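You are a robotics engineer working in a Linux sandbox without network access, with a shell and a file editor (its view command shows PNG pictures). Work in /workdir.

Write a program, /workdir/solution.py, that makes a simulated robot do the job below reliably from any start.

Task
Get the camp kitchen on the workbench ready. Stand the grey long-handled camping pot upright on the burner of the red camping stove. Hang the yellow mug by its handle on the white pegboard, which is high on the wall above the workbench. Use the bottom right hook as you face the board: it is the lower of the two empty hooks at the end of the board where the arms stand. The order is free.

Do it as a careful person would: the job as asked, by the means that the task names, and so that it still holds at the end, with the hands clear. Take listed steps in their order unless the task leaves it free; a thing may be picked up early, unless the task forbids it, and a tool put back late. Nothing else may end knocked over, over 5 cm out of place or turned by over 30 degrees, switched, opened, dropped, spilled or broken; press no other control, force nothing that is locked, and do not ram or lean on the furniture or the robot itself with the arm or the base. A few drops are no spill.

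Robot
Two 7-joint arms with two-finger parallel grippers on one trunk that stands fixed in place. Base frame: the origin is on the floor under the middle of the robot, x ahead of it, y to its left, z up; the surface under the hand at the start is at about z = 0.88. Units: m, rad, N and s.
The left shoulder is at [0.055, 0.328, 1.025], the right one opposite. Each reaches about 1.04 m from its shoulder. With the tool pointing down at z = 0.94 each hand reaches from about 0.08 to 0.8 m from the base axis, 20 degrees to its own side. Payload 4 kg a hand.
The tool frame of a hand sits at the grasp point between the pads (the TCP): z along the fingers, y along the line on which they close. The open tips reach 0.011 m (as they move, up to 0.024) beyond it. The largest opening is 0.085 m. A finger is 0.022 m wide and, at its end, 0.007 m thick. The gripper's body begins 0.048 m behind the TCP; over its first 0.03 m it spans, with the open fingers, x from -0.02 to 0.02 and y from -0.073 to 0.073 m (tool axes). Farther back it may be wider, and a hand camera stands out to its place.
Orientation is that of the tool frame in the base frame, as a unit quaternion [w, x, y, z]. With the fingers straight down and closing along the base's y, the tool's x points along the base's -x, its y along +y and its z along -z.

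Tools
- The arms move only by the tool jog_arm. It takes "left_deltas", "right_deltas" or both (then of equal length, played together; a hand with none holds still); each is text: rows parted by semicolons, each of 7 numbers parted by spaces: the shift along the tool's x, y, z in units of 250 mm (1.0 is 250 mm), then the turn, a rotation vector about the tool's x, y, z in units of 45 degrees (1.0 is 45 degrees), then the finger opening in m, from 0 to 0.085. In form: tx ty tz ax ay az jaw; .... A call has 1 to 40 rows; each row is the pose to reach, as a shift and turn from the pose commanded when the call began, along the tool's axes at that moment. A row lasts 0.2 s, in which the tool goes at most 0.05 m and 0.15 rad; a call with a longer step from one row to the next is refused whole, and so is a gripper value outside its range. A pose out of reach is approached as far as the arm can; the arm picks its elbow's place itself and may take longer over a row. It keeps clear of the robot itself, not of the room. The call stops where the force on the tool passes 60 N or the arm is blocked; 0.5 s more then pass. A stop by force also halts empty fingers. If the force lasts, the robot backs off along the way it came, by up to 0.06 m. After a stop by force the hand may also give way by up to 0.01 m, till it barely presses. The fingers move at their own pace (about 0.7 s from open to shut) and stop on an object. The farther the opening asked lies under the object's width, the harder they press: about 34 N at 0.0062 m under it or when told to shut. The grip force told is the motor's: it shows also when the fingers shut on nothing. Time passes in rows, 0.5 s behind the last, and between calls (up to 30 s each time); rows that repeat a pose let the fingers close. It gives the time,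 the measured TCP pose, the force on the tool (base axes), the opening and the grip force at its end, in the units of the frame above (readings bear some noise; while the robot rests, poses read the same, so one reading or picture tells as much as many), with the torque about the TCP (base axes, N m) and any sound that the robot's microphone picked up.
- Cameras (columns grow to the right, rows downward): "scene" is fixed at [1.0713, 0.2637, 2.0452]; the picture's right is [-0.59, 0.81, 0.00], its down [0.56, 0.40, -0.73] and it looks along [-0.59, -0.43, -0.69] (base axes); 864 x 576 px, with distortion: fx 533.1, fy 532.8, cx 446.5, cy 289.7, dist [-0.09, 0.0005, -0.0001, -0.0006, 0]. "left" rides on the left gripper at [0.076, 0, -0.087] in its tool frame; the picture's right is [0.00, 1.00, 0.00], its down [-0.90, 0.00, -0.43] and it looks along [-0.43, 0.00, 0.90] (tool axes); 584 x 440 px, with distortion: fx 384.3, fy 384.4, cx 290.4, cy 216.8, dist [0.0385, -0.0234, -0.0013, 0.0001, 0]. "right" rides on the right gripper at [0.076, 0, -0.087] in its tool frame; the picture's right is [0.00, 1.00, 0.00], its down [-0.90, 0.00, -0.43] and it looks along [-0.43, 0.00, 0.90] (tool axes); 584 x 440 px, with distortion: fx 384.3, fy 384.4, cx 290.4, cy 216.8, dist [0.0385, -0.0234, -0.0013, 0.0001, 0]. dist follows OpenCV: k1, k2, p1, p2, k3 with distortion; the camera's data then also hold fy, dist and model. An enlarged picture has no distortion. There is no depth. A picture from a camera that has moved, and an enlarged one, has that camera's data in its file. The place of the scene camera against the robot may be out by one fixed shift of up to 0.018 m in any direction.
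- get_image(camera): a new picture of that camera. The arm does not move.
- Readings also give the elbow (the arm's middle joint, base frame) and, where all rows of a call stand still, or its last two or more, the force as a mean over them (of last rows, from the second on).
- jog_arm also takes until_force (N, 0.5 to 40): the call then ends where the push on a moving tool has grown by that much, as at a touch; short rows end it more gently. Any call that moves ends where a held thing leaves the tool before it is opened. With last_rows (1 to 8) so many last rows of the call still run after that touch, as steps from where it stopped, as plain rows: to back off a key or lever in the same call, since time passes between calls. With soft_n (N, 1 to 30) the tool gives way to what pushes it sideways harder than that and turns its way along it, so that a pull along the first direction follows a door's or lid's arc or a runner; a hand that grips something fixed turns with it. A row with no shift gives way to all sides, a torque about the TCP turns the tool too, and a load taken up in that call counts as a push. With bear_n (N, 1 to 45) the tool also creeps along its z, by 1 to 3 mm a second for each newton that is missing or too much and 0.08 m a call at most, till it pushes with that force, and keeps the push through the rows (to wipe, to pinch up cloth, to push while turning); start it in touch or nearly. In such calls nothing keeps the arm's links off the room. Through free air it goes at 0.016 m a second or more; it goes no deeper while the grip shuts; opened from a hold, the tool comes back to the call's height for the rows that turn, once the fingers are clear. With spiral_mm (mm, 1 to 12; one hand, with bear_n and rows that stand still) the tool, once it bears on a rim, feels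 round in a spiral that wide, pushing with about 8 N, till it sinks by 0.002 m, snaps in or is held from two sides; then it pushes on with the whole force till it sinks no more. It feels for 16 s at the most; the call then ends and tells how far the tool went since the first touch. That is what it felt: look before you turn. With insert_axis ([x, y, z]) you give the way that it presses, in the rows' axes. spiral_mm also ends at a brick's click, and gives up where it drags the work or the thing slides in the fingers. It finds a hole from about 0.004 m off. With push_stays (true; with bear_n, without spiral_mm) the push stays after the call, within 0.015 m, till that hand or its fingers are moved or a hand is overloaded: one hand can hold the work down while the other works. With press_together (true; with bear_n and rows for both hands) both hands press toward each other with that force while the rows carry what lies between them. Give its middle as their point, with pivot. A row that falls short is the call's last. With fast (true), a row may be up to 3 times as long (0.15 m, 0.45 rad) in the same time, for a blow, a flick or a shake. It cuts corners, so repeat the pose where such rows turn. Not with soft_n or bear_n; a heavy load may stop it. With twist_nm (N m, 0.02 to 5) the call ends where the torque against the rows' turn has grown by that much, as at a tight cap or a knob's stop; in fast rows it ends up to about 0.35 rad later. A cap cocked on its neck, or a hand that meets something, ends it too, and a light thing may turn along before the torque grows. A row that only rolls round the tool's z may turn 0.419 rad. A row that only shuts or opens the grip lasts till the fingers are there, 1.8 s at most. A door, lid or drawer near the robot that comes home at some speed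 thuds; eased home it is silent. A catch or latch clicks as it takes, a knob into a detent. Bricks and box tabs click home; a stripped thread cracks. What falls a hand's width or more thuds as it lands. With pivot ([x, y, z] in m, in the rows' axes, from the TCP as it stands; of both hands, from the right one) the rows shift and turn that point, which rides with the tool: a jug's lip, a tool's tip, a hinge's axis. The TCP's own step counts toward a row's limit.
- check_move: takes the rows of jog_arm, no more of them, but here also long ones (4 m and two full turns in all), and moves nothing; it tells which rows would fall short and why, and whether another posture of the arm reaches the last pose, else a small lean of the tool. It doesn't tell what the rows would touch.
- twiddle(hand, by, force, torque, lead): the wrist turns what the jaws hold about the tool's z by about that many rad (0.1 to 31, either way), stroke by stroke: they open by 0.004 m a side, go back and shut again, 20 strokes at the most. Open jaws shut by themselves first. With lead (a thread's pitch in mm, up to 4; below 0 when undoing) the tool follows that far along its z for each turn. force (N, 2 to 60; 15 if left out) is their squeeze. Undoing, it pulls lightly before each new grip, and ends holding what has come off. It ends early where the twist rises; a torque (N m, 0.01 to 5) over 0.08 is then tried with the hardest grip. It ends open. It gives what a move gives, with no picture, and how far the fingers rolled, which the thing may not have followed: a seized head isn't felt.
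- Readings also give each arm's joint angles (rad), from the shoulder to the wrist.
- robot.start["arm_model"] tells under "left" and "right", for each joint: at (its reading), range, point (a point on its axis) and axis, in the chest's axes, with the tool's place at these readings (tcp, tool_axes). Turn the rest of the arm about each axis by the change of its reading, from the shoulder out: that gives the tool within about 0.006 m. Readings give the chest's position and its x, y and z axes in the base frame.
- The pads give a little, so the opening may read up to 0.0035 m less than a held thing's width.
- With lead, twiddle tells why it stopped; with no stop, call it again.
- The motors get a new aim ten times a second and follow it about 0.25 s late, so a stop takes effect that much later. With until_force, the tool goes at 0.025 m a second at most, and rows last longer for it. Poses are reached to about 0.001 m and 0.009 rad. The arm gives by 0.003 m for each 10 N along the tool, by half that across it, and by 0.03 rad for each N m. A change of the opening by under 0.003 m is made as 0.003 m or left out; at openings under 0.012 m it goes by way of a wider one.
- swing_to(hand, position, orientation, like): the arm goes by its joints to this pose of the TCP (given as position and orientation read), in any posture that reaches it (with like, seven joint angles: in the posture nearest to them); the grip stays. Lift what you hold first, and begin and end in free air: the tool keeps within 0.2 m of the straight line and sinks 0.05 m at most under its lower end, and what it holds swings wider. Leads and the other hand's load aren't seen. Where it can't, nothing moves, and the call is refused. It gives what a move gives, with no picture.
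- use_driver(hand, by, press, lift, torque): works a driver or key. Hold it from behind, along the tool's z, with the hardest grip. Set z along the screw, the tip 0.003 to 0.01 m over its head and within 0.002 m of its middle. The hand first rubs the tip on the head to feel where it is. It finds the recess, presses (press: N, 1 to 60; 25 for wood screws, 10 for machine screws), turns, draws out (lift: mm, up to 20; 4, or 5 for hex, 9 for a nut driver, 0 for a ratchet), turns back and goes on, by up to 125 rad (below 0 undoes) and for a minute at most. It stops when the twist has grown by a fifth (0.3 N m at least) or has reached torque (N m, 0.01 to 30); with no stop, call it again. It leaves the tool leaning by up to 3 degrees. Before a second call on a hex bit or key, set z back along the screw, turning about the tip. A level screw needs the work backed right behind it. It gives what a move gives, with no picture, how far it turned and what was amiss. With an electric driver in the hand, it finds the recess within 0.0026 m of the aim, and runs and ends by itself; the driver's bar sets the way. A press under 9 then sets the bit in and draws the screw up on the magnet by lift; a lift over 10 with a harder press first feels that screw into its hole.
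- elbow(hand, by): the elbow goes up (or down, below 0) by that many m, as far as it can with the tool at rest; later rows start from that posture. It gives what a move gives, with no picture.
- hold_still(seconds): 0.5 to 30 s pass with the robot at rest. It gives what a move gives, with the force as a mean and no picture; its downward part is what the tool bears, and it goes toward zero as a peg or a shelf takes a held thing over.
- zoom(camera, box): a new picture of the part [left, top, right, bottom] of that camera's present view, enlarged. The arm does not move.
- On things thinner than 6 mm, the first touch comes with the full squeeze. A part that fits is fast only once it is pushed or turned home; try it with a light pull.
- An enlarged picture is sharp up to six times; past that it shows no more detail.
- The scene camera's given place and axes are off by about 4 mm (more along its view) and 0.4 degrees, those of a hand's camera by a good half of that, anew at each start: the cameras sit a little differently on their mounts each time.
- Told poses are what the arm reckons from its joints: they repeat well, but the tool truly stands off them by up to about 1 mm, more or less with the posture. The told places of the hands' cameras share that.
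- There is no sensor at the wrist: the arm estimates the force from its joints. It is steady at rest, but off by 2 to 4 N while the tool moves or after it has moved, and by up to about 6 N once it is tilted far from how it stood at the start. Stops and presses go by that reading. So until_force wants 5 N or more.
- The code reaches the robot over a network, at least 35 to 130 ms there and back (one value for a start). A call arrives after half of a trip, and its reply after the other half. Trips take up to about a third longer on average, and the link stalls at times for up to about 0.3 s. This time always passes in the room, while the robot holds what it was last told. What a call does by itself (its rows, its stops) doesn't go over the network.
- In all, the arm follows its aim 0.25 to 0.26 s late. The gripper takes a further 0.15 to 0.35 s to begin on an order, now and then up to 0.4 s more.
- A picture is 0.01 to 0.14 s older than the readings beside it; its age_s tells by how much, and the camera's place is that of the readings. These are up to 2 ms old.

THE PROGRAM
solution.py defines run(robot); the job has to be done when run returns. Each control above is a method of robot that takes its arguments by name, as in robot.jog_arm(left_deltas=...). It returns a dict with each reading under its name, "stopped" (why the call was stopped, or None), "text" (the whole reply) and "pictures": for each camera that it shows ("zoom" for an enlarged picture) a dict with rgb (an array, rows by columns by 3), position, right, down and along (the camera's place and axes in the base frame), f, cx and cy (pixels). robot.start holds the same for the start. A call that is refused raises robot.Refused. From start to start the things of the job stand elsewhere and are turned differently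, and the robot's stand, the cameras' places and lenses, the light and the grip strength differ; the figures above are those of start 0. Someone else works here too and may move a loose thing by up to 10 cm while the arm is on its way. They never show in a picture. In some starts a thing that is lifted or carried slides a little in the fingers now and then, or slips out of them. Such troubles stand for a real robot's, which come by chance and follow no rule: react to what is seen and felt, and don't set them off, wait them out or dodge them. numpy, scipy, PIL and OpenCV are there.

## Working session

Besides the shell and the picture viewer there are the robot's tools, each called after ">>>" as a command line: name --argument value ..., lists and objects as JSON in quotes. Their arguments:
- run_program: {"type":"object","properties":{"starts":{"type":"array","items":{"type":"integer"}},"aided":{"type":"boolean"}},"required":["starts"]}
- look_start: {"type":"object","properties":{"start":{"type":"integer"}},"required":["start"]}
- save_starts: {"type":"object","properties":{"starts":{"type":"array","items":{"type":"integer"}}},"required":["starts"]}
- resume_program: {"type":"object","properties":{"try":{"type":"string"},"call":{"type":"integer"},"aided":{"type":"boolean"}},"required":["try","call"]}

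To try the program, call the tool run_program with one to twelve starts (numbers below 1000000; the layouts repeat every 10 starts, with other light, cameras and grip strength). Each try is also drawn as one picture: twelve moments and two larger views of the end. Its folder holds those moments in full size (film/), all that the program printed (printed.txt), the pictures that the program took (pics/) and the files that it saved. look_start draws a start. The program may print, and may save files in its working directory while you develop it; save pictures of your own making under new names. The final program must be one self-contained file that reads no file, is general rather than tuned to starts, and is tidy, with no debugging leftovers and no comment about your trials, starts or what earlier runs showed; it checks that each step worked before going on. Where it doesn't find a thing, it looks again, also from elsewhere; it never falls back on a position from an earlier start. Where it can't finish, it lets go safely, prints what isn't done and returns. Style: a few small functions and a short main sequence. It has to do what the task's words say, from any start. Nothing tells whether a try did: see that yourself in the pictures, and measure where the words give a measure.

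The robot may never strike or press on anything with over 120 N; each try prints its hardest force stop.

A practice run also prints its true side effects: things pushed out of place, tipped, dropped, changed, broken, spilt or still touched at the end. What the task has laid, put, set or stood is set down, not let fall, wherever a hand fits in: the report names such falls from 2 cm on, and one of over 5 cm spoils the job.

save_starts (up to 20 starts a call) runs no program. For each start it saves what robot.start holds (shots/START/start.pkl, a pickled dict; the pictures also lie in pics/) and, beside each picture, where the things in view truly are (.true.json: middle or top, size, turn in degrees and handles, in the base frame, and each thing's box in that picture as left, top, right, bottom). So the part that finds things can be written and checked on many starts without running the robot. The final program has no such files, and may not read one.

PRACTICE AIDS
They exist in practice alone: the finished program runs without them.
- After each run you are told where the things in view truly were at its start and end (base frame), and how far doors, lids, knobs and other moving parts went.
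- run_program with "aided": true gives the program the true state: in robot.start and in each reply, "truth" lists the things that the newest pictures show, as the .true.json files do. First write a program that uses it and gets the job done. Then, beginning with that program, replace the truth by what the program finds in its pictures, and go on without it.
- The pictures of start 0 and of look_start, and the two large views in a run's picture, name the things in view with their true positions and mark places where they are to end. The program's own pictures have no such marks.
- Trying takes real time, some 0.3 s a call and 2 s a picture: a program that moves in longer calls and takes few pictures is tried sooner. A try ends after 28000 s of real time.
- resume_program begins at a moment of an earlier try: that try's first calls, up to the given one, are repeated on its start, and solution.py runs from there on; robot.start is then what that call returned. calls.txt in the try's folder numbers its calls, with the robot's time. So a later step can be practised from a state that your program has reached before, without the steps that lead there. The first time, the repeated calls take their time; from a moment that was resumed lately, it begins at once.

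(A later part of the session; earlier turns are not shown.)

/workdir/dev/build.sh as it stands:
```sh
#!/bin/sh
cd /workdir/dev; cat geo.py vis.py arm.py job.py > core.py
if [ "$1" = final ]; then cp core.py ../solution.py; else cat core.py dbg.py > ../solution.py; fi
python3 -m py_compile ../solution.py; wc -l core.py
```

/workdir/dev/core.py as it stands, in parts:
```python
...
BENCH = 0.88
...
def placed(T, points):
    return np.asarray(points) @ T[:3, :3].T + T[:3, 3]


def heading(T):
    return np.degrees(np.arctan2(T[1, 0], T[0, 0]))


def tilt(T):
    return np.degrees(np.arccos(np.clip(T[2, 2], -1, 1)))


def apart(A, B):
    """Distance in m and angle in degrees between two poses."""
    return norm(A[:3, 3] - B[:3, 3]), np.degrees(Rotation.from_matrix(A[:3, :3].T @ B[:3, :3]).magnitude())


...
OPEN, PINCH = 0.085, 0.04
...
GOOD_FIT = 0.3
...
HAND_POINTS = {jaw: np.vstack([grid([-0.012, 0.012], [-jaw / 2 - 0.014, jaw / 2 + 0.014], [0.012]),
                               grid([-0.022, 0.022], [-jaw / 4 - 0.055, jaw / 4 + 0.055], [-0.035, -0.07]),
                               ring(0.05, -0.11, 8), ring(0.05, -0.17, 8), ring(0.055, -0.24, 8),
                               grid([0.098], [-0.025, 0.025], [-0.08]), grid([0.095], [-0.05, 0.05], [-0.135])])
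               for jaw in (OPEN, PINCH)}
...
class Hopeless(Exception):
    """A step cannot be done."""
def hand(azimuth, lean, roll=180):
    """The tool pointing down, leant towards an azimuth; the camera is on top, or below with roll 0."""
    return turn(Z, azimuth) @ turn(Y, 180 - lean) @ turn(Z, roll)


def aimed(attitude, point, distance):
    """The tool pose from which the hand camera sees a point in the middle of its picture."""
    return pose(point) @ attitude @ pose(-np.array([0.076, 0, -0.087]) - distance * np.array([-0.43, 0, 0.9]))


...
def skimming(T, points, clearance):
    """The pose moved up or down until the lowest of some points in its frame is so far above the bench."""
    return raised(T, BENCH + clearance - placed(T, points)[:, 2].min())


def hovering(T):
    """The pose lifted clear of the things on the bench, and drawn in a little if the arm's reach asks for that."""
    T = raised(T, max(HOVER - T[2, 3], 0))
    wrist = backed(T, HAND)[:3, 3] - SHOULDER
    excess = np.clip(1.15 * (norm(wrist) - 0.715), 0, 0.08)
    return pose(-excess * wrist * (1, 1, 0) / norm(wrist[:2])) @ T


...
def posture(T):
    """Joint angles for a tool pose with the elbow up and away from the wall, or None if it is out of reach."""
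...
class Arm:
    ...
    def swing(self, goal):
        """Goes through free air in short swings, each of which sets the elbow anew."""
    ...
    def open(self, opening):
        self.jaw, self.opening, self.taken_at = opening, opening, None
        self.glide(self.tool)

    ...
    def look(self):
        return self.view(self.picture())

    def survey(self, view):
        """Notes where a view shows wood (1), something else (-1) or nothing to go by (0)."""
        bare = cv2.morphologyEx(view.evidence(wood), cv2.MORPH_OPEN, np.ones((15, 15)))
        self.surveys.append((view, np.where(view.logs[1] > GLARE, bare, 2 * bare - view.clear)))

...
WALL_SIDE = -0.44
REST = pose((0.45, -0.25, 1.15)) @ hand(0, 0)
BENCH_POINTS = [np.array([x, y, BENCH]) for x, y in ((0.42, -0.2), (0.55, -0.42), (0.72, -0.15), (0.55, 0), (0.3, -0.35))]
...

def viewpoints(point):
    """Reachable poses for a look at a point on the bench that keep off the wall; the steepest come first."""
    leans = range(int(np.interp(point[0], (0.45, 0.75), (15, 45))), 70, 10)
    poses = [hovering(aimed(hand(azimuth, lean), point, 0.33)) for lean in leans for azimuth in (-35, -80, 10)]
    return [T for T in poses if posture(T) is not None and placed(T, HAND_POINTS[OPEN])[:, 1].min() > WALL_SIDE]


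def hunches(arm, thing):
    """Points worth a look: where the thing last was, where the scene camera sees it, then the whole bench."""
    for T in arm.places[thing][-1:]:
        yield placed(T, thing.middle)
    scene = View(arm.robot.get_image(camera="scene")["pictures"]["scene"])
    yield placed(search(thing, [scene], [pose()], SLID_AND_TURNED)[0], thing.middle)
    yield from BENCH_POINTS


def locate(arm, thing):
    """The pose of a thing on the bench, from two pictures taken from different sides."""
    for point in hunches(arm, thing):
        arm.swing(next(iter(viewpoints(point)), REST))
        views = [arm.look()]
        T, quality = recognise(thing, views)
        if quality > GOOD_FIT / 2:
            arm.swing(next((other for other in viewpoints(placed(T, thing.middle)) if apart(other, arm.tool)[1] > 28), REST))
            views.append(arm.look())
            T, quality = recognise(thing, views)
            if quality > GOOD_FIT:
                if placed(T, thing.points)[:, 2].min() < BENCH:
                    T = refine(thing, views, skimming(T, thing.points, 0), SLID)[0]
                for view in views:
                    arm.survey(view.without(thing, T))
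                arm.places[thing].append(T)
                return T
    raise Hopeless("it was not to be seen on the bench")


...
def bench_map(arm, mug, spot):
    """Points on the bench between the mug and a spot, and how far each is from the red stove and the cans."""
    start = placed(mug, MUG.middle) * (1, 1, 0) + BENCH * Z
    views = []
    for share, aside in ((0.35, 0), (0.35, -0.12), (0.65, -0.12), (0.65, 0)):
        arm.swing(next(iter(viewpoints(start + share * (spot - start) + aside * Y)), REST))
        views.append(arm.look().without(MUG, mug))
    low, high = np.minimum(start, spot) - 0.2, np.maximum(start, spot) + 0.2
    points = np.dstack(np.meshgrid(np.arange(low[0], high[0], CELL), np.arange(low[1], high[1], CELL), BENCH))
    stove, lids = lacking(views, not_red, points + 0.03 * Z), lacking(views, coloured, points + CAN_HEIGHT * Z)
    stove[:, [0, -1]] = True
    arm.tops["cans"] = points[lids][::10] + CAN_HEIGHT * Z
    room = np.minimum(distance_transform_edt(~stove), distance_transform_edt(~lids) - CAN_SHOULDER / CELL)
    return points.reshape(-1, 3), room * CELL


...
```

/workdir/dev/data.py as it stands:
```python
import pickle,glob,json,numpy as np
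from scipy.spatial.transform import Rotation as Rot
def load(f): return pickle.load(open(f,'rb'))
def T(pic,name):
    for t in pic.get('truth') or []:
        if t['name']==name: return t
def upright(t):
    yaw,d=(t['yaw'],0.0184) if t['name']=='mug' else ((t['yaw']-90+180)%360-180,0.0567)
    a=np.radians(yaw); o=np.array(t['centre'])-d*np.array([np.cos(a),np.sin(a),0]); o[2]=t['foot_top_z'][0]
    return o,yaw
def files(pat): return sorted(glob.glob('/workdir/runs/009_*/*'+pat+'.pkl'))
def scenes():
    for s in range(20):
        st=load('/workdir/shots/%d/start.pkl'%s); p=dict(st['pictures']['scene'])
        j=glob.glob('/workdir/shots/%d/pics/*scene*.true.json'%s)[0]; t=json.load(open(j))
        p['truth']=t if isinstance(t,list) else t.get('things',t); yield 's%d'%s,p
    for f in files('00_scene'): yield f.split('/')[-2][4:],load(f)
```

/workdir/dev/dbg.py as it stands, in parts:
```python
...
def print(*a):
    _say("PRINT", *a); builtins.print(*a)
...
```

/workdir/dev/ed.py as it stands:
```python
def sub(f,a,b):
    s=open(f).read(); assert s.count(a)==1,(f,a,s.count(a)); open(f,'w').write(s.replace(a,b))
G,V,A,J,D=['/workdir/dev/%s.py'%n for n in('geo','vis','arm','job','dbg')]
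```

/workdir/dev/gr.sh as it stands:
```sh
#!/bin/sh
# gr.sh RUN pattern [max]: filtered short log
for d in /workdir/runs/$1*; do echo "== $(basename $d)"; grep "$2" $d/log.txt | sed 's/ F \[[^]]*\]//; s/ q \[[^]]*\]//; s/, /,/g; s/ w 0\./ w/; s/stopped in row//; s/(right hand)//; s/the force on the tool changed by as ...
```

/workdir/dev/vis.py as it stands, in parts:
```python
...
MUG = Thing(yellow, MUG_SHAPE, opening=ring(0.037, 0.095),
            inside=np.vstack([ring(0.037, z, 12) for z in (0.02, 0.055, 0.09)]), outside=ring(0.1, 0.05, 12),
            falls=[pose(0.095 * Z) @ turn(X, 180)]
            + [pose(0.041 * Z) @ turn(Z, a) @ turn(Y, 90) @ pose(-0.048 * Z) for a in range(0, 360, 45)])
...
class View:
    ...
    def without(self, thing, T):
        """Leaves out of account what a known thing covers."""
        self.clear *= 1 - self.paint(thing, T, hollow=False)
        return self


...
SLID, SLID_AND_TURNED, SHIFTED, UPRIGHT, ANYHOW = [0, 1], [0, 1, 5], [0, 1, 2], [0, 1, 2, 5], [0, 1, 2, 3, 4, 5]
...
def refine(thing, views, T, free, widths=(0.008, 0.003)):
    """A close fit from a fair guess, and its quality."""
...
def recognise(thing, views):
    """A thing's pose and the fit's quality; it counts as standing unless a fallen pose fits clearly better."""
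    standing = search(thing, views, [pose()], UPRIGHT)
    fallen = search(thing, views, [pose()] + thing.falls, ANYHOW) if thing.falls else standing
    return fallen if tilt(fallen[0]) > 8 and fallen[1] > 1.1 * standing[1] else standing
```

View /tmp/a.png

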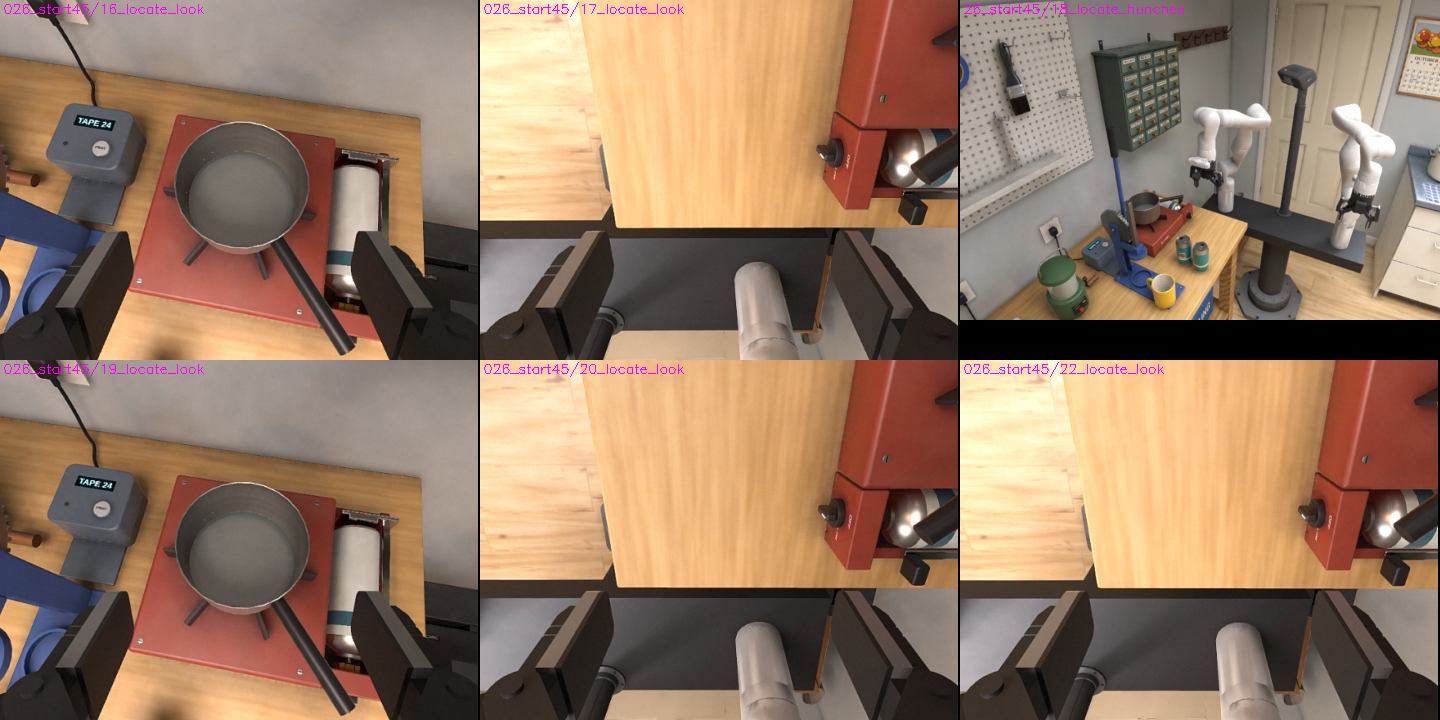

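```bash
cd /workdir; ls shots/0 shots/0/pics 2>/dev/null | head -20; python - <<'E'
import json,glob
for s in (0,5):
    f=glob.glob(f'shots/{s}/**/*scene.true.json',recursive=True)[0]
    d=json.load(open(f))
    d=d if isinstance(d,list) else d.get('things',d)
    for t in d:
        c=t.get('centre') or t.get('top')
        if c and 0.2<c[0]<1.2 and -0.8<c[1]<0.2: print(s,t['name'],c,t.get('size'))
E
cat dev/tj.py | head -60
```

```text
shots/0:
pics
start.pkl

shots/0/pics:
000_left.json
000_left.png
000_left.true.json
000_right.json
000_right.png
000_right.true.json
000_scene.json
000_scene.png
000_scene.true.json
0 camping pot [0.424, -0.12, 0.923] [0.14, 0.247, 0.086]
0 butane table stove trivet [0.515, -0.41, 0.983] [0.18, 0.18]
0 mug [0.78, -0.139, 0.936] [0.119, 0.08, 0.095]
0 bottom right pegboard hook [0.632, -0.571, 1.553] [0.006, 0.042]
0 butane table stove knob [0.355, -0.271, 0.918] None
0 butane canister [0.353, -0.41, 0.922] [0.068, 0.186, 0.068]
0 butane table stove canister lock [0.333, -0.472, 0.936] None
0 butane table stove [0.47, -0.41, 0.931] [0.33, 0.26, 0.103]
0 chalk drawer [0.384, -0.562, 1.278] None
0 felt pads drawer [0.281, -0.562, 1.278] None
0 eyelets drawer [0.384, -0.562, 1.346] None
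0 rivets drawer [0.281, -0.562, 1.346] None
0 empty seltzer can [0.58, -0.16, 0.941] [0.066, 0.066, 0.122]
0 fuses drawer [0.384, -0.562, 1.414] None
0 can crusher lever [0.731, -0.329, 1.231] None
5 camping pot [0.474, -0.22, 0.923] [0.14, 0.247, 0.086]
5 butane table stove trivet [0.565, -0.51, 0.983] [0.18, 0.18]
5 mug [0.83, -0.239, 0.936] [0.119, 0.08, 0.095]
5 bottom right pegboard hook [0.682, -0.671, 1.553] [0.006, 0.042]
5 butane table stove knob [0.405, -0.371, 0.918] None
5 butane canister [0.403, -0.51, 0.922] [0.068, 0.186, 0.068]
5 butane table stove canister lock [0.383, -0.572, 0.936] None
5 butane table stove [0.52, -0.51, 0.931] [0.33, 0.26, 0.103]
5 empty seltzer can [0.63, -0.26, 0.941] [0.066, 0.066, 0.122]
5 empty seltzer can [0.63, -0.18, 0.941] [0.066, 0.066, 0.122]
5 felt pads drawer [0.331, -0.662, 1.278] None
5 chalk drawer [0.434, -0.662, 1.278] None
5 shims drawer [0.228, -0.662, 1.278] None
5 rivets drawer [0.331, -0.662, 1.346] None
5 eyelets drawer [0.434, -0.662, 1.346] None
5 cotters drawer [0.228, -0.662, 1.346] None
import sys; sys.path.insert(0,'/workdir/dev')
from data import *
exec(open('/workdir/dev/core.py').read())
import re
np.set_printoptions(precision=2,suppress=True,linewidth=200)
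def tile(ims,cols,w=480,out='/tmp/b.png'):
    ims=[cv2.resize(i,(w,w*3//4),interpolation=cv2.INTER_AREA) for i in ims]
    while len(ims)%cols: ims.append(ims[0]*0)
    cv2.imwrite(out,np.vstack([np.hstack(ims[i:i+cols]) for i in range(0,len(ims),cols)]))
class FakeArm(Arm):
    def __init__(s,d):
        s.jaw,s.opening,s.taken_at=OPEN,OPEN,None; s.surveys,s.failed_grips,s.places=[],[],defaultdict(list); s.d=d; s.tops={}
        m=re.search(r'refine in calibrate -> \((\S+) (\S+) (\S+)',open(d+'/log.txt').read())
        s.camera_shift=-np.array([float(x) for x in m.groups()])
    def at(s,n):
        s.p=load(glob.glob(s.d+'/%02d_*.pkl'%n)[0]); s.tool=pose(*s.p['tool']); s.width=s.p['width']; return s
    def picture(s,box=None): return s.p
    def upto(s,n):
        for f in sorted(glob.glob(s.d+'/*_locate_look.pkl')):
            k=int(f.split('/')[-1].split('_')[0])
            if k<=n:
                v=s.at(k).look()
                for name,th in (('camping pot',POT),('mug',MUG)):
                    t=T(s.p,name)
                    if t and t['tilt']<3: o,y=upright(t); v.without(th,pose(o)@turn(Z,y))
                s.survey(v)
        return s
```

```bash
cd /workdir; cat > /tmp/e1.py <<'E'
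exec(open('/workdir/dev/ed.py').read())
sub(J,'''def viewpoints(point):
    """Reachable poses for a look at a point on the bench that keep off the wall; the steepest come first."""
    leans = range(int(np.interp(point[0], (0.45, 0.75), (15, 45))), 70, 10)
    poses = [hovering(aimed(hand(azimuth, lean), point, 0.33)) for lean in leans for azimuth in (-35, -80, 10)]
    return [T for T in poses if posture(T) is not None and placed(T, HAND_POINTS[OPEN])[:, 1].min() > WALL_SIDE]
''','''def in_free_air(T):
    """Whether the hand keeps off the wall and the back of the bench, where tall things stand."""
    x, y, _ = placed(T, HAND_POINTS[OPEN]).T
    return np.all(y > WALL_SIDE + 1.5 * np.maximum(x - 0.62, 0))


def viewpoints(point):
    """Reachable poses in free air for a look at a point on the bench; the nearest and steepest come first."""
    leans = range(int(np.interp(point[0], (0.45, 0.75), (15, 45))), 70, 10)
    poses = [hovering(aimed(hand(azimuth, lean), point, distance))
             for distance in (0.33, 0.43, 0.53) for lean in leans for azimuth in (-35, -80, 10)]
    return [T for T in poses if posture(T) is not None and in_free_air(T)]
''')
E
python /tmp/e1.py; sh dev/build.sh; cat > dev/t31.py <<'E'
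exec(open('/workdir/dev/core.py').read())
def p(T): return "(%.2f %.2f %.2f y%.0f t%.0f)"%(*T[:3,3],heading(T),tilt(T))
for sh in ((0,0),(0,-.05),(.05,0),(.05,-.1),(.05,-.05)):
    print(sh)
    for name,pt in (('pot',(0.371,-0.139,.96)),('burner',(0.515,-0.41,.96)),('potb',(0.515,-0.41,1.06)),('mug',(0.78,-0.12,.93)),('mug2',(0.80,-0.16,.93)),('spot',(0.40,-0.139,.93)),('wrong',(0.75,-0.45,.96))):
        pt=np.array(pt)+(*sh,0)
        v=viewpoints(pt)
        o=next((o for o in v if apart(o,v[0])[1]>28),None) if v else None
        print('  ',name,len(v),p(v[0]) if v else None,p(o) if o is not None else None)
for b in BENCH_POINTS:
    v=viewpoints(b); print(b,len(v),p(v[0]))
E
python dev/t31.py
```

```text
959 core.py
(0, 0)
   pot 31 (0.38 -0.14 1.18 y-35 t165) (0.37 -0.15 1.18 y-80 t165)
   burner 19 (0.51 -0.36 1.17 y-80 t149) (0.44 -0.36 1.16 y-35 t139)
   potb 15 (0.51 -0.36 1.27 y-80 t149) (0.44 -0.36 1.26 y-35 t139)
   mug 18 (0.70 -0.06 1.13 y-35 t135) (0.68 -0.14 1.13 y10 t135)
   mug2 18 (0.72 -0.10 1.13 y-35 t135) (0.70 -0.18 1.13 y10 t135)
   spot 36 (0.41 -0.14 1.15 y-35 t165) (0.40 -0.15 1.15 y-80 t165)
   wrong 10 (0.64 -0.37 1.13 y-35 t125) (0.65 -0.31 1.22 y-80 t125)
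(0, -0.05)
   pot 36 (0.38 -0.19 1.18 y-35 t165) (0.37 -0.20 1.18 y-80 t165)
   burner 13 (0.50 -0.37 1.16 y-80 t139) (0.39 -0.37 1.12 y-35 t119)
   potb 11 (0.50 -0.37 1.26 y-80 t139) (0.39 -0.37 1.22 y-35 t119)
   mug 18 (0.70 -0.11 1.13 y-35 t135) (0.68 -0.19 1.13 y10 t135)
   mug2 18 (0.72 -0.15 1.13 y-35 t135) (0.70 -0.23 1.13 y10 t135)
   spot 38 (0.41 -0.19 1.15 y-35 t165) (0.40 -0.20 1.15 y-80 t165)
   wrong 3 (0.56 -0.37 1.19 y-35 t115) None
(0.05, 0)
   pot 33 (0.43 -0.14 1.18 y-35 t165) (0.42 -0.15 1.18 y-80 t165)
   burner 21 (0.56 -0.38 1.18 y-80 t154) (0.51 -0.37 1.17 y-35 t144)
   potb 15 (0.51 -0.37 1.27 y-35 t144) (0.55 -0.34 1.27 y-80 t144)
   mug 17 (0.74 -0.06 1.13 y-35 t135) (0.73 -0.14 1.13 y10 t135)
   mug2 16 (0.77 -0.10 1.13 y-35 t135) (0.72 -0.18 1.12 y10 t125)
   spot 35 (0.46 -0.14 1.15 y-35 t165) (0.45 -0.15 1.15 y-80 t165)
   wrong 4 (0.65 -0.34 1.22 y-35 t125) None
(0.05, -0.1)
   pot 37 (0.43 -0.24 1.18 y-35 t165) (0.42 -0.25 1.18 y-80 t165)
   burner 11 (0.55 -0.41 1.15 y-80 t134) (0.38 -0.38 1.18 y-35 t114)
   potb 9 (0.55 -0.41 1.25 y-80 t134) (0.38 -0.38 1.28 y-35 t114)
   mug 15 (0.75 -0.16 1.13 y-35 t135) (0.67 -0.25 1.12 y10 t115)
   mug2 11 (0.74 -0.18 1.12 y-35 t125) (0.63 -0.30 1.16 y10 t115)
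   spot 40 (0.46 -0.24 1.15 y-35 t165) (0.45 -0.25 1.15 y-80 t165)
   wrong 1 (0.56 -0.38 1.26 y-35 t115) None
(0.05, -0.05)
   pot 35 (0.43 -0.19 1.18 y-35 t165) (0.42 -0.20 1.18 y-80 t165)
   burner 17 (0.55 -0.39 1.17 y-80 t144) (0.45 -0.38 1.13 y-35 t124)
   potb 14 (0.55 -0.39 1.27 y-80 t144) (0.45 -0.38 1.23 y-35 t124)
   mug 17 (0.75 -0.11 1.13 y-35 t135) (0.70 -0.19 1.12 y10 t125)
   mug2 15 (0.77 -0.15 1.13 y-35 t135) (0.69 -0.24 1.12 y10 t115)
   spot 36 (0.46 -0.19 1.15 y-35 t165) (0.45 -0.20 1.15 y-80 t165)
   wrong 3 (0.61 -0.37 1.19 y-35 t115) None
[ 0.42 -0.2   0.88] 43 (0.43 -0.21 1.12 y-35 t165)
[ 0.55 -0.42  0.88] 22 (0.54 -0.35 1.12 y-80 t145)
[ 0.72 -0.15  0.88] 18 (0.65 -0.10 1.12 y-35 t138)
[0.55 0.   0.88] 28 (0.53 0.02 1.12 y-35 t155)
[ 0.3  -0.35  0.88] 36 (0.31 -0.36 1.12 y-35 t165)
```

```bash
cd /workdir; cat > /tmp/e1.py <<'E'
exec(open('/workdir/dev/ed.py').read())
sub(J,"for azimuth in (-35, -80, 10)]","for azimuth in (-35, -80, 10, -55)]")
sub(J,'''    for point in hunches(arm, thing):
        arm.swing(next(iter(viewpoints(point)), REST))
        views = [arm.look()]
        T, quality = recognise(thing, views)
        if quality > GOOD_FIT / 2:
            arm.swing(next((other for other in viewpoints(placed(T, thing.middle)) if apart(other, arm.tool)[1] > 28), REST))
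            views.append(arm.look())
            T, quality = recognise(thing, views)
            if quality > GOOD_FIT:
                if placed(T, thing.points)[:, 2].min() < BENCH:
                    T = refine(thing, views, skimming(T, thing.points, 0), SLID)[0]
                for view in views:
                    arm.survey(view.without(thing, T))
                arm.places[thing].append(T)
                return T
    raise Hopeless("it was not to be seen on the bench")
''','''    for point in hunches(arm, thing):
        views = look_from(arm, viewpoints(point))
        T, quality = recognise(thing, views) if views else (None, 0)
        if quality < GOOD_FIT / 2:
            continue
        others = [other for other in viewpoints(placed(T, thing.middle)) if apart(other, arm.tool)[1] > 24]
        views += look_from(arm, others)
        T, quality = recognise(thing, views)
        if others and quality > GOOD_FIT:
            if placed(T, thing.points)[:, 2].min() < BENCH:
                T = refine(thing, views, skimming(T, thing.points, 0), SLID)[0]
            for view in views:
                arm.survey(view.without(thing, T))
            arm.places[thing].append(T)
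            return T
    raise Hopeless("it was not to be seen on the bench")
''')
sub(J,'''def hunches(arm, thing):''','''def look_from(arm, poses):
    """A list with the view from the first of some poses; empty if there are none."""
    if not poses:
        return []
    arm.swing(poses[0])
    return [arm.look()]


def hunches(arm, thing):''')
sub(J,'''        arm.swing(next(iter(viewpoints(start + share * (spot - start) + aside * Y)), REST))
        views.append(arm.look().without(MUG, mug))
''','''        point = start + share * (spot - start) + aside * Y
        views += [view.without(MUG, mug) for view in look_from(arm, viewpoints(point))]
''')
E
python /tmp/e1.py; sh dev/build.sh; sed -i 's/>28/>24/' dev/t31.py; python dev/t31.py | grep -v "spot\|wrong"
```

```text
967 core.py
(0, 0)
   pot 37 (0.38 -0.14 1.18 y-35 t165) (0.37 -0.15 1.18 y-80 t165)
   burner 31 (0.51 -0.36 1.17 y-80 t149) (0.49 -0.37 1.17 y-55 t149)
   potb 25 (0.51 -0.36 1.27 y-80 t149) (0.49 -0.37 1.27 y-55 t149)
   mug 22 (0.70 -0.06 1.13 y-35 t135) (0.68 -0.14 1.13 y10 t135)
   mug2 22 (0.72 -0.10 1.13 y-35 t135) (0.70 -0.18 1.13 y10 t135)
(0, -0.05)
   pot 48 (0.38 -0.19 1.18 y-35 t165) (0.37 -0.20 1.18 y-80 t165)
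   burner 22 (0.50 -0.37 1.16 y-80 t139) (0.46 -0.39 1.16 y-55 t139)
   potb 19 (0.50 -0.37 1.26 y-80 t139) (0.46 -0.39 1.26 y-55 t139)
   mug 23 (0.70 -0.11 1.13 y-35 t135) (0.68 -0.19 1.13 y10 t135)
   mug2 25 (0.72 -0.15 1.13 y-35 t135) (0.70 -0.23 1.13 y10 t135)
(0.05, 0)
   pot 40 (0.43 -0.14 1.18 y-35 t165) (0.42 -0.15 1.18 y-80 t165)
   burner 33 (0.56 -0.38 1.18 y-80 t154) (0.51 -0.37 1.17 y-35 t144)
   potb 25 (0.51 -0.37 1.27 y-35 t144) (0.55 -0.34 1.27 y-80 t144)
   mug 17 (0.74 -0.06 1.13 y-35 t135) (0.73 -0.14 1.13 y10 t135)
   mug2 18 (0.77 -0.10 1.13 y-35 t135) (0.72 -0.18 1.12 y10 t125)
(0.05, -0.1)
   pot 49 (0.43 -0.24 1.18 y-35 t165) (0.42 -0.25 1.18 y-80 t165)
   burner 17 (0.55 -0.41 1.15 y-80 t134) (0.47 -0.37 1.12 y-55 t114)
   potb 15 (0.55 -0.41 1.25 y-80 t134) (0.47 -0.37 1.21 y-55 t114)
   mug 20 (0.75 -0.16 1.13 y-35 t135) (0.67 -0.25 1.12 y10 t115)
   mug2 16 (0.74 -0.18 1.12 y-35 t125) (0.63 -0.30 1.16 y10 t115)
(0.05, -0.05)
   pot 47 (0.43 -0.19 1.18 y-35 t165) (0.42 -0.20 1.18 y-80 t165)
   burner 28 (0.55 -0.39 1.17 y-80 t144) (0.50 -0.37 1.15 y-55 t134)
   potb 24 (0.55 -0.39 1.27 y-80 t144) (0.50 -0.37 1.25 y-55 t134)
   mug 21 (0.75 -0.11 1.13 y-35 t135) (0.70 -0.19 1.12 y10 t125)
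   mug2 19 (0.77 -0.15 1.13 y-35 t135) (0.69 -0.24 1.12 y10 t115)
[ 0.42 -0.2   0.88] 59 (0.43 -0.21 1.12 y-35 t165)
[ 0.55 -0.42  0.88] 34 (0.54 -0.35 1.12 y-80 t145)
[ 0.72 -0.15  0.88] 25 (0.65 -0.10 1.12 y-35 t138)
[0.55 0.   0.88] 33 (0.53 0.02 1.12 y-35 t155)
[ 0.3  -0.35  0.88] 52 (0.31 -0.36 1.12 y-35 t165)
```

```bash
cd /workdir; sed -i 's/apart(other, arm.tool)\[1\] > 24/apart(other, arm.tool)[1] > 28/' dev/job.py; sh dev/build.sh; cat dev/sm.sh; cat dev/ev.sh
```

```text
967 core.py
#!/bin/sh
# summary of runs: setbacks, stops, refusals
for d in /workdir/runs/$1*; do echo "== $(basename $d) calls $(wc -l < $d/calls.txt)"; grep -n "PRINT\|Error\|REFUSED\|STOP\|$2" $d/log.txt | grep -v "set_down.*as much as\|REFUSED\|thread_mug glide.*as much as" | sed 's/ F \[[^]]*\]//; s/ q \[[^]]*\]//; s/, /,/g; s/ w 0\./ w/; s/stopped in row//; s/(right hand)//; s/the force on the tool changed by as much as.*/touch/; s/it found no way.*//' | cut -c1-210; done
#!/bin/sh
# lines just before each setback
for d in /workdir/runs/$1*; do echo "== $(basename $d)"; grep -B${2:-1} "PRINT" $d/log.txt | grep -v "^--" | sed 's/ F \[[^]]*\]//; s/ q \[[^]]*\]//; s/, /,/g; s/ w 0\./ w/; s/stopped in row//; s/(right hand)//; s/the force on the tool changed by as much as.*/touch/; s/the held thing left.*/left/; s/PRINT Setback,[a-z ]*: /  !! /; s/pot\[[0-9.,-]*,1.026\] y[0-9.-]* t0 //; s/^ *#/#/' | cut -c1-170 | head -${3:-40}; done
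```

>>> run_program --starts '[45,55,49]' --aided true

```text
start 45: the program ran to its end; ended at 332 s after 138 calls; force stops 0; side effects: none; picture: runs/027_start45/film.png
truly, at the start (base frame, m): camping pot middle [0.474, -0.22, 0.923], turned 110.0 degrees; butane table stove trivet top [0.565, -0.51, 0.983], turned 180.0 degrees; mug middle [0.83, -0.239, 0.936], turned -90.0 degrees; bottom right pegboard hook top [0.682, -0.671, 1.553], turned 180.0 degrees; butane table stove knob middle [0.405, -0.371, 0.918], turned to 0.0 degrees (shut 0.0, open 180.0); butane canister middle [0.403, -0.51, 0.922], turned 180.0 degrees; butane table stove canister lock middle [0.383, -0.572, 0.936], slid to 0.0 (shut 0.0, open 0.016); butane table stove middle [0.52, -0.51, 0.931], turned 180.0 degrees; empty seltzer can middle [0.63, -0.26, 0.941], turned -20.0 degrees; empty seltzer can middle [0.63, -0.18, 0.941], turned -90.0 degrees; felt pads drawer middle [0.331, -0.662, 1.278], slid to 0.0 (shut 0.0, open 0.105); chalk drawer middle [0.434, -0.662, 1.278], slid to 0.0 (shut 0.0, open 0.105); shims drawer middle [0.228, -0.662, 1.278], slid to 0.0 (shut 0.0, open 0.105); rivets drawer middle [0.331, -0.662, 1.346], slid to 0.0 (shut 0.0, open 0.105); eyelets drawer middle [0.434, -0.662, 1.346], slid to 0.0 (shut 0.0, open 0.105); cotters drawer middle [0.228, -0.662, 1.346], slid to 0.0 (shut 0.0, open 0.105)
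truly, at the end (base frame, m): camping pot middle [0.507, -0.497, 1.026], turned -100.0 degrees; butane table stove trivet top [0.565, -0.51, 0.983], turned 180.0 degrees; mug middle [0.686, -0.664, 1.509], turned -171.0 degrees; bottom right pegboard hook top [0.682, -0.671, 1.553], turned 180.0 degrees; butane table stove knob middle [0.405, -0.371, 0.918], turned to 0.0 degrees (shut 0.0, open 180.0); chalk drawer middle [0.434, -0.662, 1.278], slid to 0.0 (shut 0.0, open 0.105); can crusher lever middle [0.781, -0.429, 1.231], turned to 88.0 degrees (shut 0.0, open 88.0); eyelets drawer middle [0.434, -0.662, 1.346], slid to 0.0 (shut 0.0, open 0.105); butane canister middle [0.403, -0.51, 0.922], turned 180.0 degrees; felt pads drawer middle [0.331, -0.662, 1.278], slid to 0.0 (shut 0.0, open 0.105); butane table stove middle [0.52, -0.51, 0.931], turned 180.0 degrees; empty seltzer can middle [0.63, -0.26, 0.941], turned -20.0 degrees; butane table stove canister lock middle [0.383, -0.572, 0.936], slid to 0.0 (shut 0.0, open 0.016); can crusher ram middle [0.8, -0.35, 1.108], slid to 0.115 (shut 0.0, open 0.115); rivets drawer middle [0.331, -0.662, 1.346], slid to 0.0 (shut 0.0, open 0.105); fuses drawer middle [0.434, -0.662, 1.414], slid to 0.0 (shut 0.0, open 0.105)
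truly, parts that move: butane table stove knob turns from 0 (shut) to 180 (open) degrees: 0 at the start, 0 to 0 on the way, 0 at the end; butane table stove canister lock slides from 0 (shut) to 16 (open) mm: 0 at the start, 0 to 0 on the way, 0 at the end; felt pads drawer slides from 0 (shut) to 105 (open) mm: 0 at the start, 0 to 0 on the way, 0 at the end; chalk drawer slides from 0 (shut) to 105 (open) mm: 0 at the start, 0 to 0 on the way, 0 at the end; shims drawer slides from 0 (shut) to 105 (open) mm: 0 at the start, 0 to 0 on the way, 0 at the end; rivets drawer slides from 0 (shut) to 105 (open) mm: 0 at the start, 0 to 0 on the way, 0 at the end; eyelets drawer slides from 0 (shut) to 105 (open) mm: 0 at the start, 0 to 0 on the way, 0 at the end; cotters drawer slides from 0 (shut) to 105 (open) mm: 0 at the start, 0 to 0 on the way, 0 at the end

start 55: the program ran to its end; ended at 386 s after 158 calls; force stops 0; side effects: none; picture: runs/027_start55/film.png
truly, at the start (base frame, m): camping pot middle [0.474, -0.22, 0.923], turned 110.0 degrees; butane table stove trivet top [0.565, -0.51, 0.983], turned 180.0 degrees; mug middle [0.83, -0.239, 0.936], turned -90.0 degrees; bottom right pegboard hook top [0.682, -0.671, 1.553], turned 180.0 degrees; butane table stove knob middle [0.405, -0.371, 0.918], turned to 0.0 degrees (shut 0.0, open 180.0); butane canister middle [0.403, -0.51, 0.922], turned 180.0 degrees; butane table stove canister lock middle [0.383, -0.572, 0.936], slid to 0.0 (shut 0.0, open 0.016); butane table stove middle [0.52, -0.51, 0.931], turned 180.0 degrees; empty seltzer can middle [0.63, -0.26, 0.941], turned -20.0 degrees; empty seltzer can middle [0.63, -0.18, 0.941], turned -90.0 degrees;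 felt pads drawer middle [0.331, -0.662, 1.278], slid to 0.0 (shut 0.0, open 0.105); chalk drawer middle [0.434, -0.662, 1.278], slid to 0.0 (shut 0.0, open 0.105); shims drawer middle [0.228, -0.662, 1.278], slid to 0.0 (shut 0.0, open 0.105); rivets drawer middle [0.331, -0.662, 1.346], slid to 0.0 (shut 0.0, open 0.105); eyelets drawer middle [0.434, -0.662, 1.346], slid to 0.0 (shut 0.0, open 0.105); cotters drawer middle [0.228, -0.662, 1.346], slid to 0.0 (shut 0.0, open 0.105)
truly, at the end (base frame, m): camping pot middle [0.51, -0.496, 1.026], turned -100.0 degrees; butane table stove trivet top [0.565, -0.51, 0.983], turned 180.0 degrees; mug middle [0.687, -0.667, 1.509], turned -22.0 degrees; bottom right pegboard hook top [0.682, -0.671, 1.553], turned 180.0 degrees; butane table stove knob middle [0.405, -0.371, 0.918], turned to 0.0 degrees (shut 0.0, open 180.0); chalk drawer middle [0.434, -0.662, 1.278], slid to 0.0 (shut 0.0, open 0.105); can crusher lever middle [0.781, -0.429, 1.231], turned to 88.0 degrees (shut 0.0, open 88.0); eyelets drawer middle [0.434, -0.662, 1.346], slid to 0.0 (shut 0.0, open 0.105); butane canister middle [0.403, -0.51, 0.922], turned 180.0 degrees; empty seltzer can middle [0.63, -0.26, 0.941], turned -20.0 degrees; butane table stove middle [0.52, -0.51, 0.931], turned 180.0 degrees; felt pads drawer middle [0.331, -0.662, 1.278], slid to 0.0 (shut 0.0, open 0.105); can crusher ram middle [0.8, -0.35, 1.108], slid to 0.115 (shut 0.0, open 0.115); butane table stove canister lock middle [0.383, -0.572, 0.936], slid to 0.0 (shut 0.0, open 0.016); rivets drawer middle [0.331, -0.662, 1.346], slid to 0.0 (shut 0.0, open 0.105); fuses drawer middle [0.434, -0.662, 1.414], slid to 0.0 (shut 0.0, open 0.105)
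truly, parts that move: butane table stove knob turns from 0 (shut) to 180 (open) degrees: 0 at the start, 0 to 0 on the way, 0 at the end; butane table stove canister lock slides from 0 (shut) to 16 (open) mm: 0 at the start, 0 to 0 on the way, 0 at the end; felt pads drawer slides from 0 (shut) to 105 (open) mm: 0 at the start, 0 to 0 on the way, 0 at the end; chalk drawer slides from 0 (shut) to 105 (open) mm: 0 at the start, 0 to 0 on the way, 0 at the end; shims drawer slides from 0 (shut) to 105 (open) mm: 0 at the start, 0 to 0 on the way, 0 at the end; rivets drawer slides from 0 (shut) to 105 (open) mm: 0 at the start, 0 to 0 on the way, 0 at the end; eyelets drawer slides from 0 (shut) to 105 (open) mm: 0 at the start, 0 to 0 on the way, 0 at the end; cotters drawer slides from 0 (shut) to 105 (open) mm: 0 at the start, 0 to 0 on the way, 0 at the end
Setback, hanging the mug: it is not where it was

start 49: the program ran to its end; ended at 388 s after 165 calls; force stops 0; side effects: none; picture: runs/027_start49/film.png
truly, at the start (base frame, m): camping pot middle [0.424, -0.12, 0.923], turned 110.0 degrees; butane table stove trivet top [0.515, -0.41, 0.983], turned 180.0 degrees; mug middle [0.78, -0.139, 0.936], turned -90.0 degrees; bottom right pegboard hook top [0.632, -0.571, 1.553], turned 180.0 degrees; butane table stove knob middle [0.355, -0.271, 0.918], turned to 0.0 degrees (shut 0.0, open 180.0); butane canister middle [0.353, -0.41, 0.922], turned 180.0 degrees; butane table stove canister lock middle [0.333, -0.472, 0.936], slid to 0.0 (shut 0.0, open 0.016); butane table stove middle [0.47, -0.41, 0.931], turned 180.0 degrees; chalk drawer middle [0.384, -0.562, 1.278], slid to 0.0 (shut 0.0, open 0.105); felt pads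 drawer middle [0.281, -0.562, 1.278], slid to 0.0 (shut 0.0, open 0.105); eyelets drawer middle [0.384, -0.562, 1.346], slid to 0.0 (shut 0.0, open 0.105); rivets drawer middle [0.281, -0.562, 1.346], slid to 0.0 (shut 0.0, open 0.105); empty seltzer can middle [0.58, -0.16, 0.941], turned -20.0 degrees; fuses drawer middle [0.384, -0.562, 1.414], slid to 0.0 (shut 0.0, open 0.105); cotters drawer middle [0.178, -0.562, 1.346], slid to 0.0 (shut 0.0, open 0.105); can crusher lever middle [0.731, -0.329, 1.231], turned to 88.0 degrees (shut 0.0, open 88.0)
truly, at the end (base frame, m): camping pot middle [0.459, -0.397, 1.026], turned -100.0 degrees; butane table stove trivet top [0.515, -0.41, 0.983], turned 180.0 degrees; mug middle [0.636, -0.563, 1.509], turned -176.0 degrees; bottom right pegboard hook top [0.632, -0.571, 1.553], turned 180.0 degrees; can crusher lever middle [0.731, -0.329, 1.231], turned to 88.0 degrees (shut 0.0, open 88.0); eyelets drawer middle [0.384, -0.562, 1.346], slid to 0.0 (shut 0.0, open 0.105); fuses drawer middle [0.384, -0.562, 1.414], slid to 0.0 (shut 0.0, open 0.105); can crusher ram middle [0.75, -0.25, 1.108], slid to 0.115 (shut 0.0, open 0.115); screws drawer middle [0.384, -0.562, 1.482], slid to 0.0 (shut 0.0, open 0.105); wire nuts drawer middle [0.281, -0.562, 1.414], slid to 0.0 (shut 0.0, open 0.105); butane table stove middle [0.47, -0.41, 0.931], turned 180.0 degrees; braces drawer middle [0.384, -0.562, 1.55], slid to 0.0 (shut 0.0, open 0.105); anchors drawer middle [0.281, -0.562, 1.482], slid to 0.0 (shut 0.0, open 0.105); shims drawer middle [0.178, -0.562, 1.278], slid to 0.0 (shut 0.0, open 0.105); butane canister middle [0.353, -0.41, 0.922], turned 180.0 degrees; cotters drawer middle [0.178, -0.562, 1.346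], slid to 0.0 (shut 0.0, open 0.105)
truly, parts that move: butane table stove knob turns from 0 (shut) to 180 (open) degrees: 0 at the start, 0 to 0 on the way, 0 at the end; butane table stove canister lock slides from 0 (shut) to 16 (open) mm: 0 at the start, 0 to 0 on the way, 0 at the end; chalk drawer slides from 0 (shut) to 105 (open) mm: 0 at the start, 0 to 0 on the way, 0 at the end; felt pads drawer slides from 0 (shut) to 105 (open) mm: 0 at the start, 0 to 0 on the way, 0 at the end; eyelets drawer slides from 0 (shut) to 105 (open) mm: 0 at the start, 0 to 0 on the way, 0 at the end; rivets drawer slides from 0 (shut) to 105 (open) mm: 0 at the start, 0 to 0 on the way, 0 at the end; fuses drawer slides from 0 (shut) to 105 (open) mm: 0 at the start, 0 to 0 on the way, 0 at the end; cotters drawer slides from 0 (shut) to 105 (open) mm: 0 at the start, 0 to 0 on the way, 0 at the end
Setback, standing the pot on the burner: it slid in the fingers
```

View /workdir/runs/027_start55/film.png

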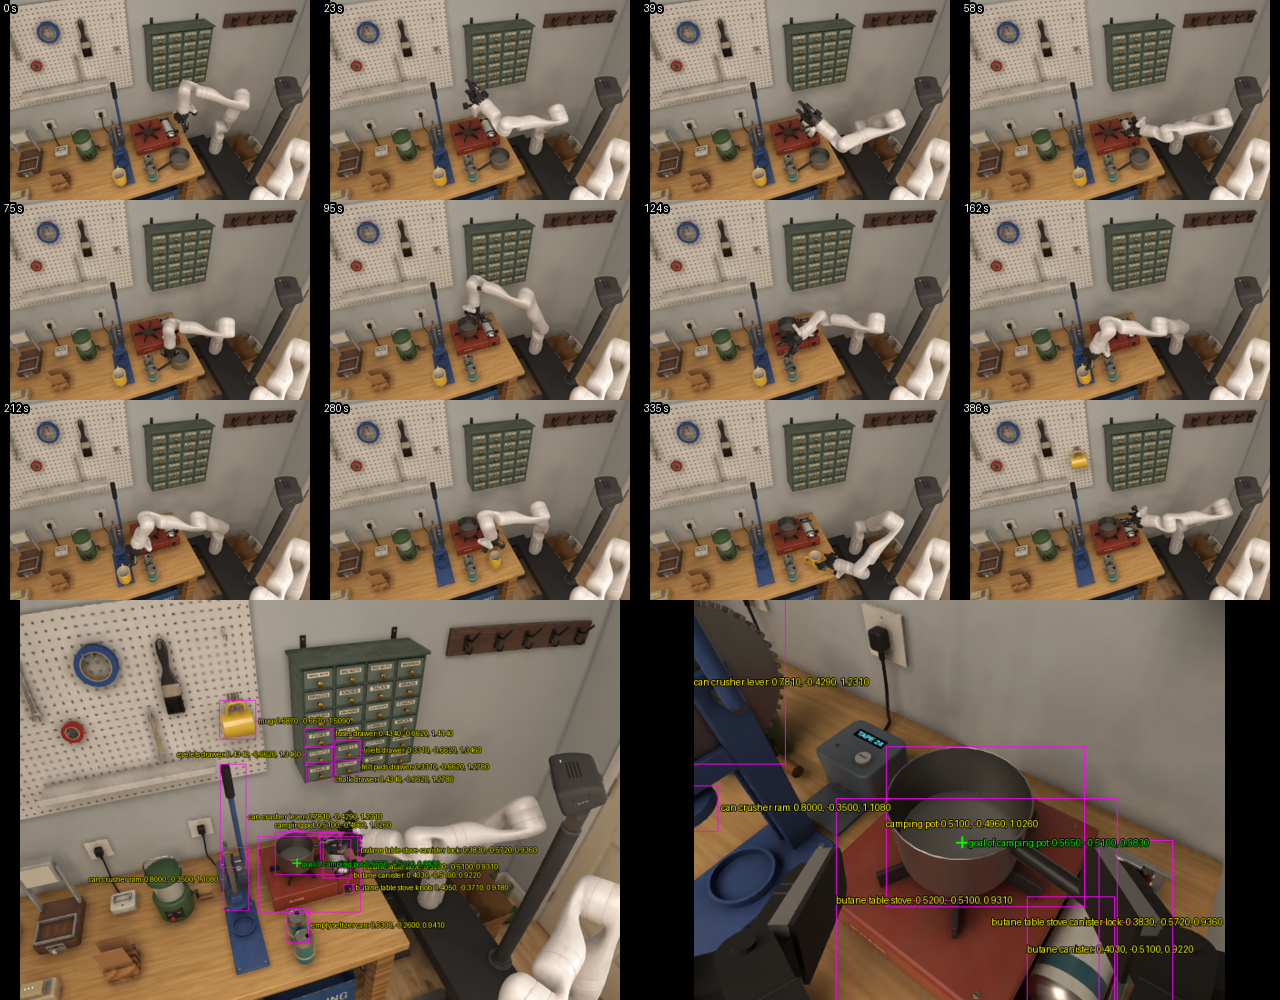

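```bash
cd /workdir; sh dev/sm.sh 027 MOVED; W=170 sh dev/gr.sh 027_start55 "grip_now in\|thread\|hangs\|hang_mug" 40
```

```text
== 027_start45 calls 135
== 027_start49 calls 161
50:PRINT Setback,standing the pot on the burner: it slid in the fingers
== 027_start55 calls 155
88:PRINT Setback,hanging the mug: it is not where it was
== 027_start55
grip_now in check_grip -> (.055 -.036 .058 y-126 t179)
grip_now in check_grip -> (-.000 .000 .075 y130 t121)
#137 t352 thread_mug swing (.603 -.440 1.4694 y30 t81) w0795 e-.12 mug[.632,-.451,1.485] y-89.0 t90 
#138 t354 thread_mug swing (.656 -.549 1.5381 y30 t81) w0795 e-.19 mug[.686,-.559,1.554] y-89.0 t90 
#139 pic 43 thread_mug grip_now mug[.686,-.559,1.554] y-89.0 t90
grip_now in thread_mug -> (.000 -.000 .075 y130 t122)
#140 t355 thread_mug glide (.655 -.550 1.5380 y32 t82) w0795 e-.19 mug[.685,-.559,1.553] y-86.0 t89 
#141 t357 thread_mug glide (.656 -.579 1.5341 y32 t82) w0795 e-.20 mug[.686,-.589,1.549] y-87.0 t89 
#142 t358 thread_mug glide (.656 -.602 1.5253 y32 t81) w0795 e-.21 mug[.686,-.611,1.541] y-86.0 t89 
#143 t360 thread_mug glide (.656 -.621 1.5068 y32 t82) w0795 e-.20 mug[.686,-.63,1.522] y-86.0 t89 
#144 t363 thread_mug glide (.656 -.667 1.4987 y26 t57) w0795 e-.23 mug[.686,-.667,1.517] y-1.0 t88 
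#145 t365 thread_mug glide (.656 -.667 1.4913 y26 t57) w0795 e-.23 mug[.686,-.667,1.509] y-6.0 t88 STOP  11 : touch
thread_mug in <genexpr> -> True
#147 t368 hang_mug glide (.640 -.648 1.4749 y26 t57) w0851 e-.21 mug[.687,-.667,1.509] y-22.0 t89 
#148 t370 hang_mug glide (.598 -.596 1.4303 y26 t57) w0851 e-.16 mug[.687,-.667,1.509] y-22.0 t89 
#149 pic 44 hangs look mug[.687,-.667,1.509] y-22.0 t89
refine in hangs -> (.729 -.660 1.4843 y-31 t87) .56
hangs in hang_mug -> True
#150 t375 hang_mug swing (.569 -.448 1.4055 y28 t65) w0851 e-.09 mug[.687,-.667,1.509] y-22.0 t89 
#151 t378 hang_mug swing (.539 -.299 1.3800 y29 t73) w0851 e-.07 mug[.687,-.667,1.509] y-22.0 t89 
```

```bash
cd /workdir; mkdir -p dev/old3; cp dev/geo.py dev/vis.py dev/arm.py dev/job.py dev/old3/; for f in geo vis arm job; do awk -v f=$f 'length>120{print f":"NR": "$0}' dev/$f.py; done; cat dev/ed.py
```

```text
vis:62: POT_BULK = Thing(grey, [np.vstack([ring(0.075, 0), ring(0.075, 0.083)])] + tube([(0.07, 0, 0.07), (0.18, 0, 0.079)], 0.01))
vis:64:                + [placed(turn(Z, a), grid([0.041, 0.0995], [-0.002, 0.002], [-0.027, -0.002])) for a in range(0, 360, 60)],
vis:169:         return nudged(minimize(lambda values: -self.score(nudged(values)), start, method="Nelder-Mead", options=options).x)
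arm:111:         if self.taken_at is not None and (self.width < 0.8 * HELD_WIDTHS[self.opening][0] or "left the tool" in stopped):
arm:121:             rows = [[*move[:3, 3] / 0.25, *Rotation.from_matrix(move[:3, :3]).as_rotvec() / (np.pi / 4), self.jaw] for move in moves]
arm:133:                 reply = self.robot.swing_to(hand="right", position=T[:3, 3].tolist(), orientation=[w, x, y, z], like=like)
job:7: BENCH_POINTS = [np.array([x, y, BENCH]) for x, y in ((0.42, -0.2), (0.55, -0.42), (0.72, -0.15), (0.55, 0), (0.3, -0.35))]
job:101:             fits = [refine(HOOK, views, pose(place), SHIFTED, (0.003,)) for place in likely_places(HOOK, views, places, 3)]
job:257:         guesses = [pose(shift) @ burner @ turn(Z, degrees) for shift in grid(shifts, shifts, [0]) for degrees in (-20, 0, 20)]
job:258:         seen, quality = refine(BURNER, views, max(guesses, key=Match(BURNER, views, burner[:3, 3], 0.01).score), SLID_AND_TURNED)
job:357:              for around in range(-50, 51, 10) for lean in (20, 30, 35, 40, 45, 50, 60, 75, 90, 105, 120, 135) for roll in (0, 180)]
job:366:     goals = [(abs(offset) * 20 + abs(degrees) / 30 + 5 * (abs(degrees) > 15), pose(spot + offset * X) @ READY @ turn(Z, degrees))
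job:370:         goals += [(9 + abs(degrees - 90) / 30, pose(spot) @ turn(Z, degrees) @ T) for degrees in range(-90, 270, 30) for T in lying]
def sub(f,a,b):
    s=open(f).read(); assert s.count(a)==1,(f,a,s.count(a)); open(f,'w').write(s.replace(a,b))
G,V,A,J,D=['/workdir/dev/%s.py'%n for n in('geo','vis','arm','job','dbg')]
```

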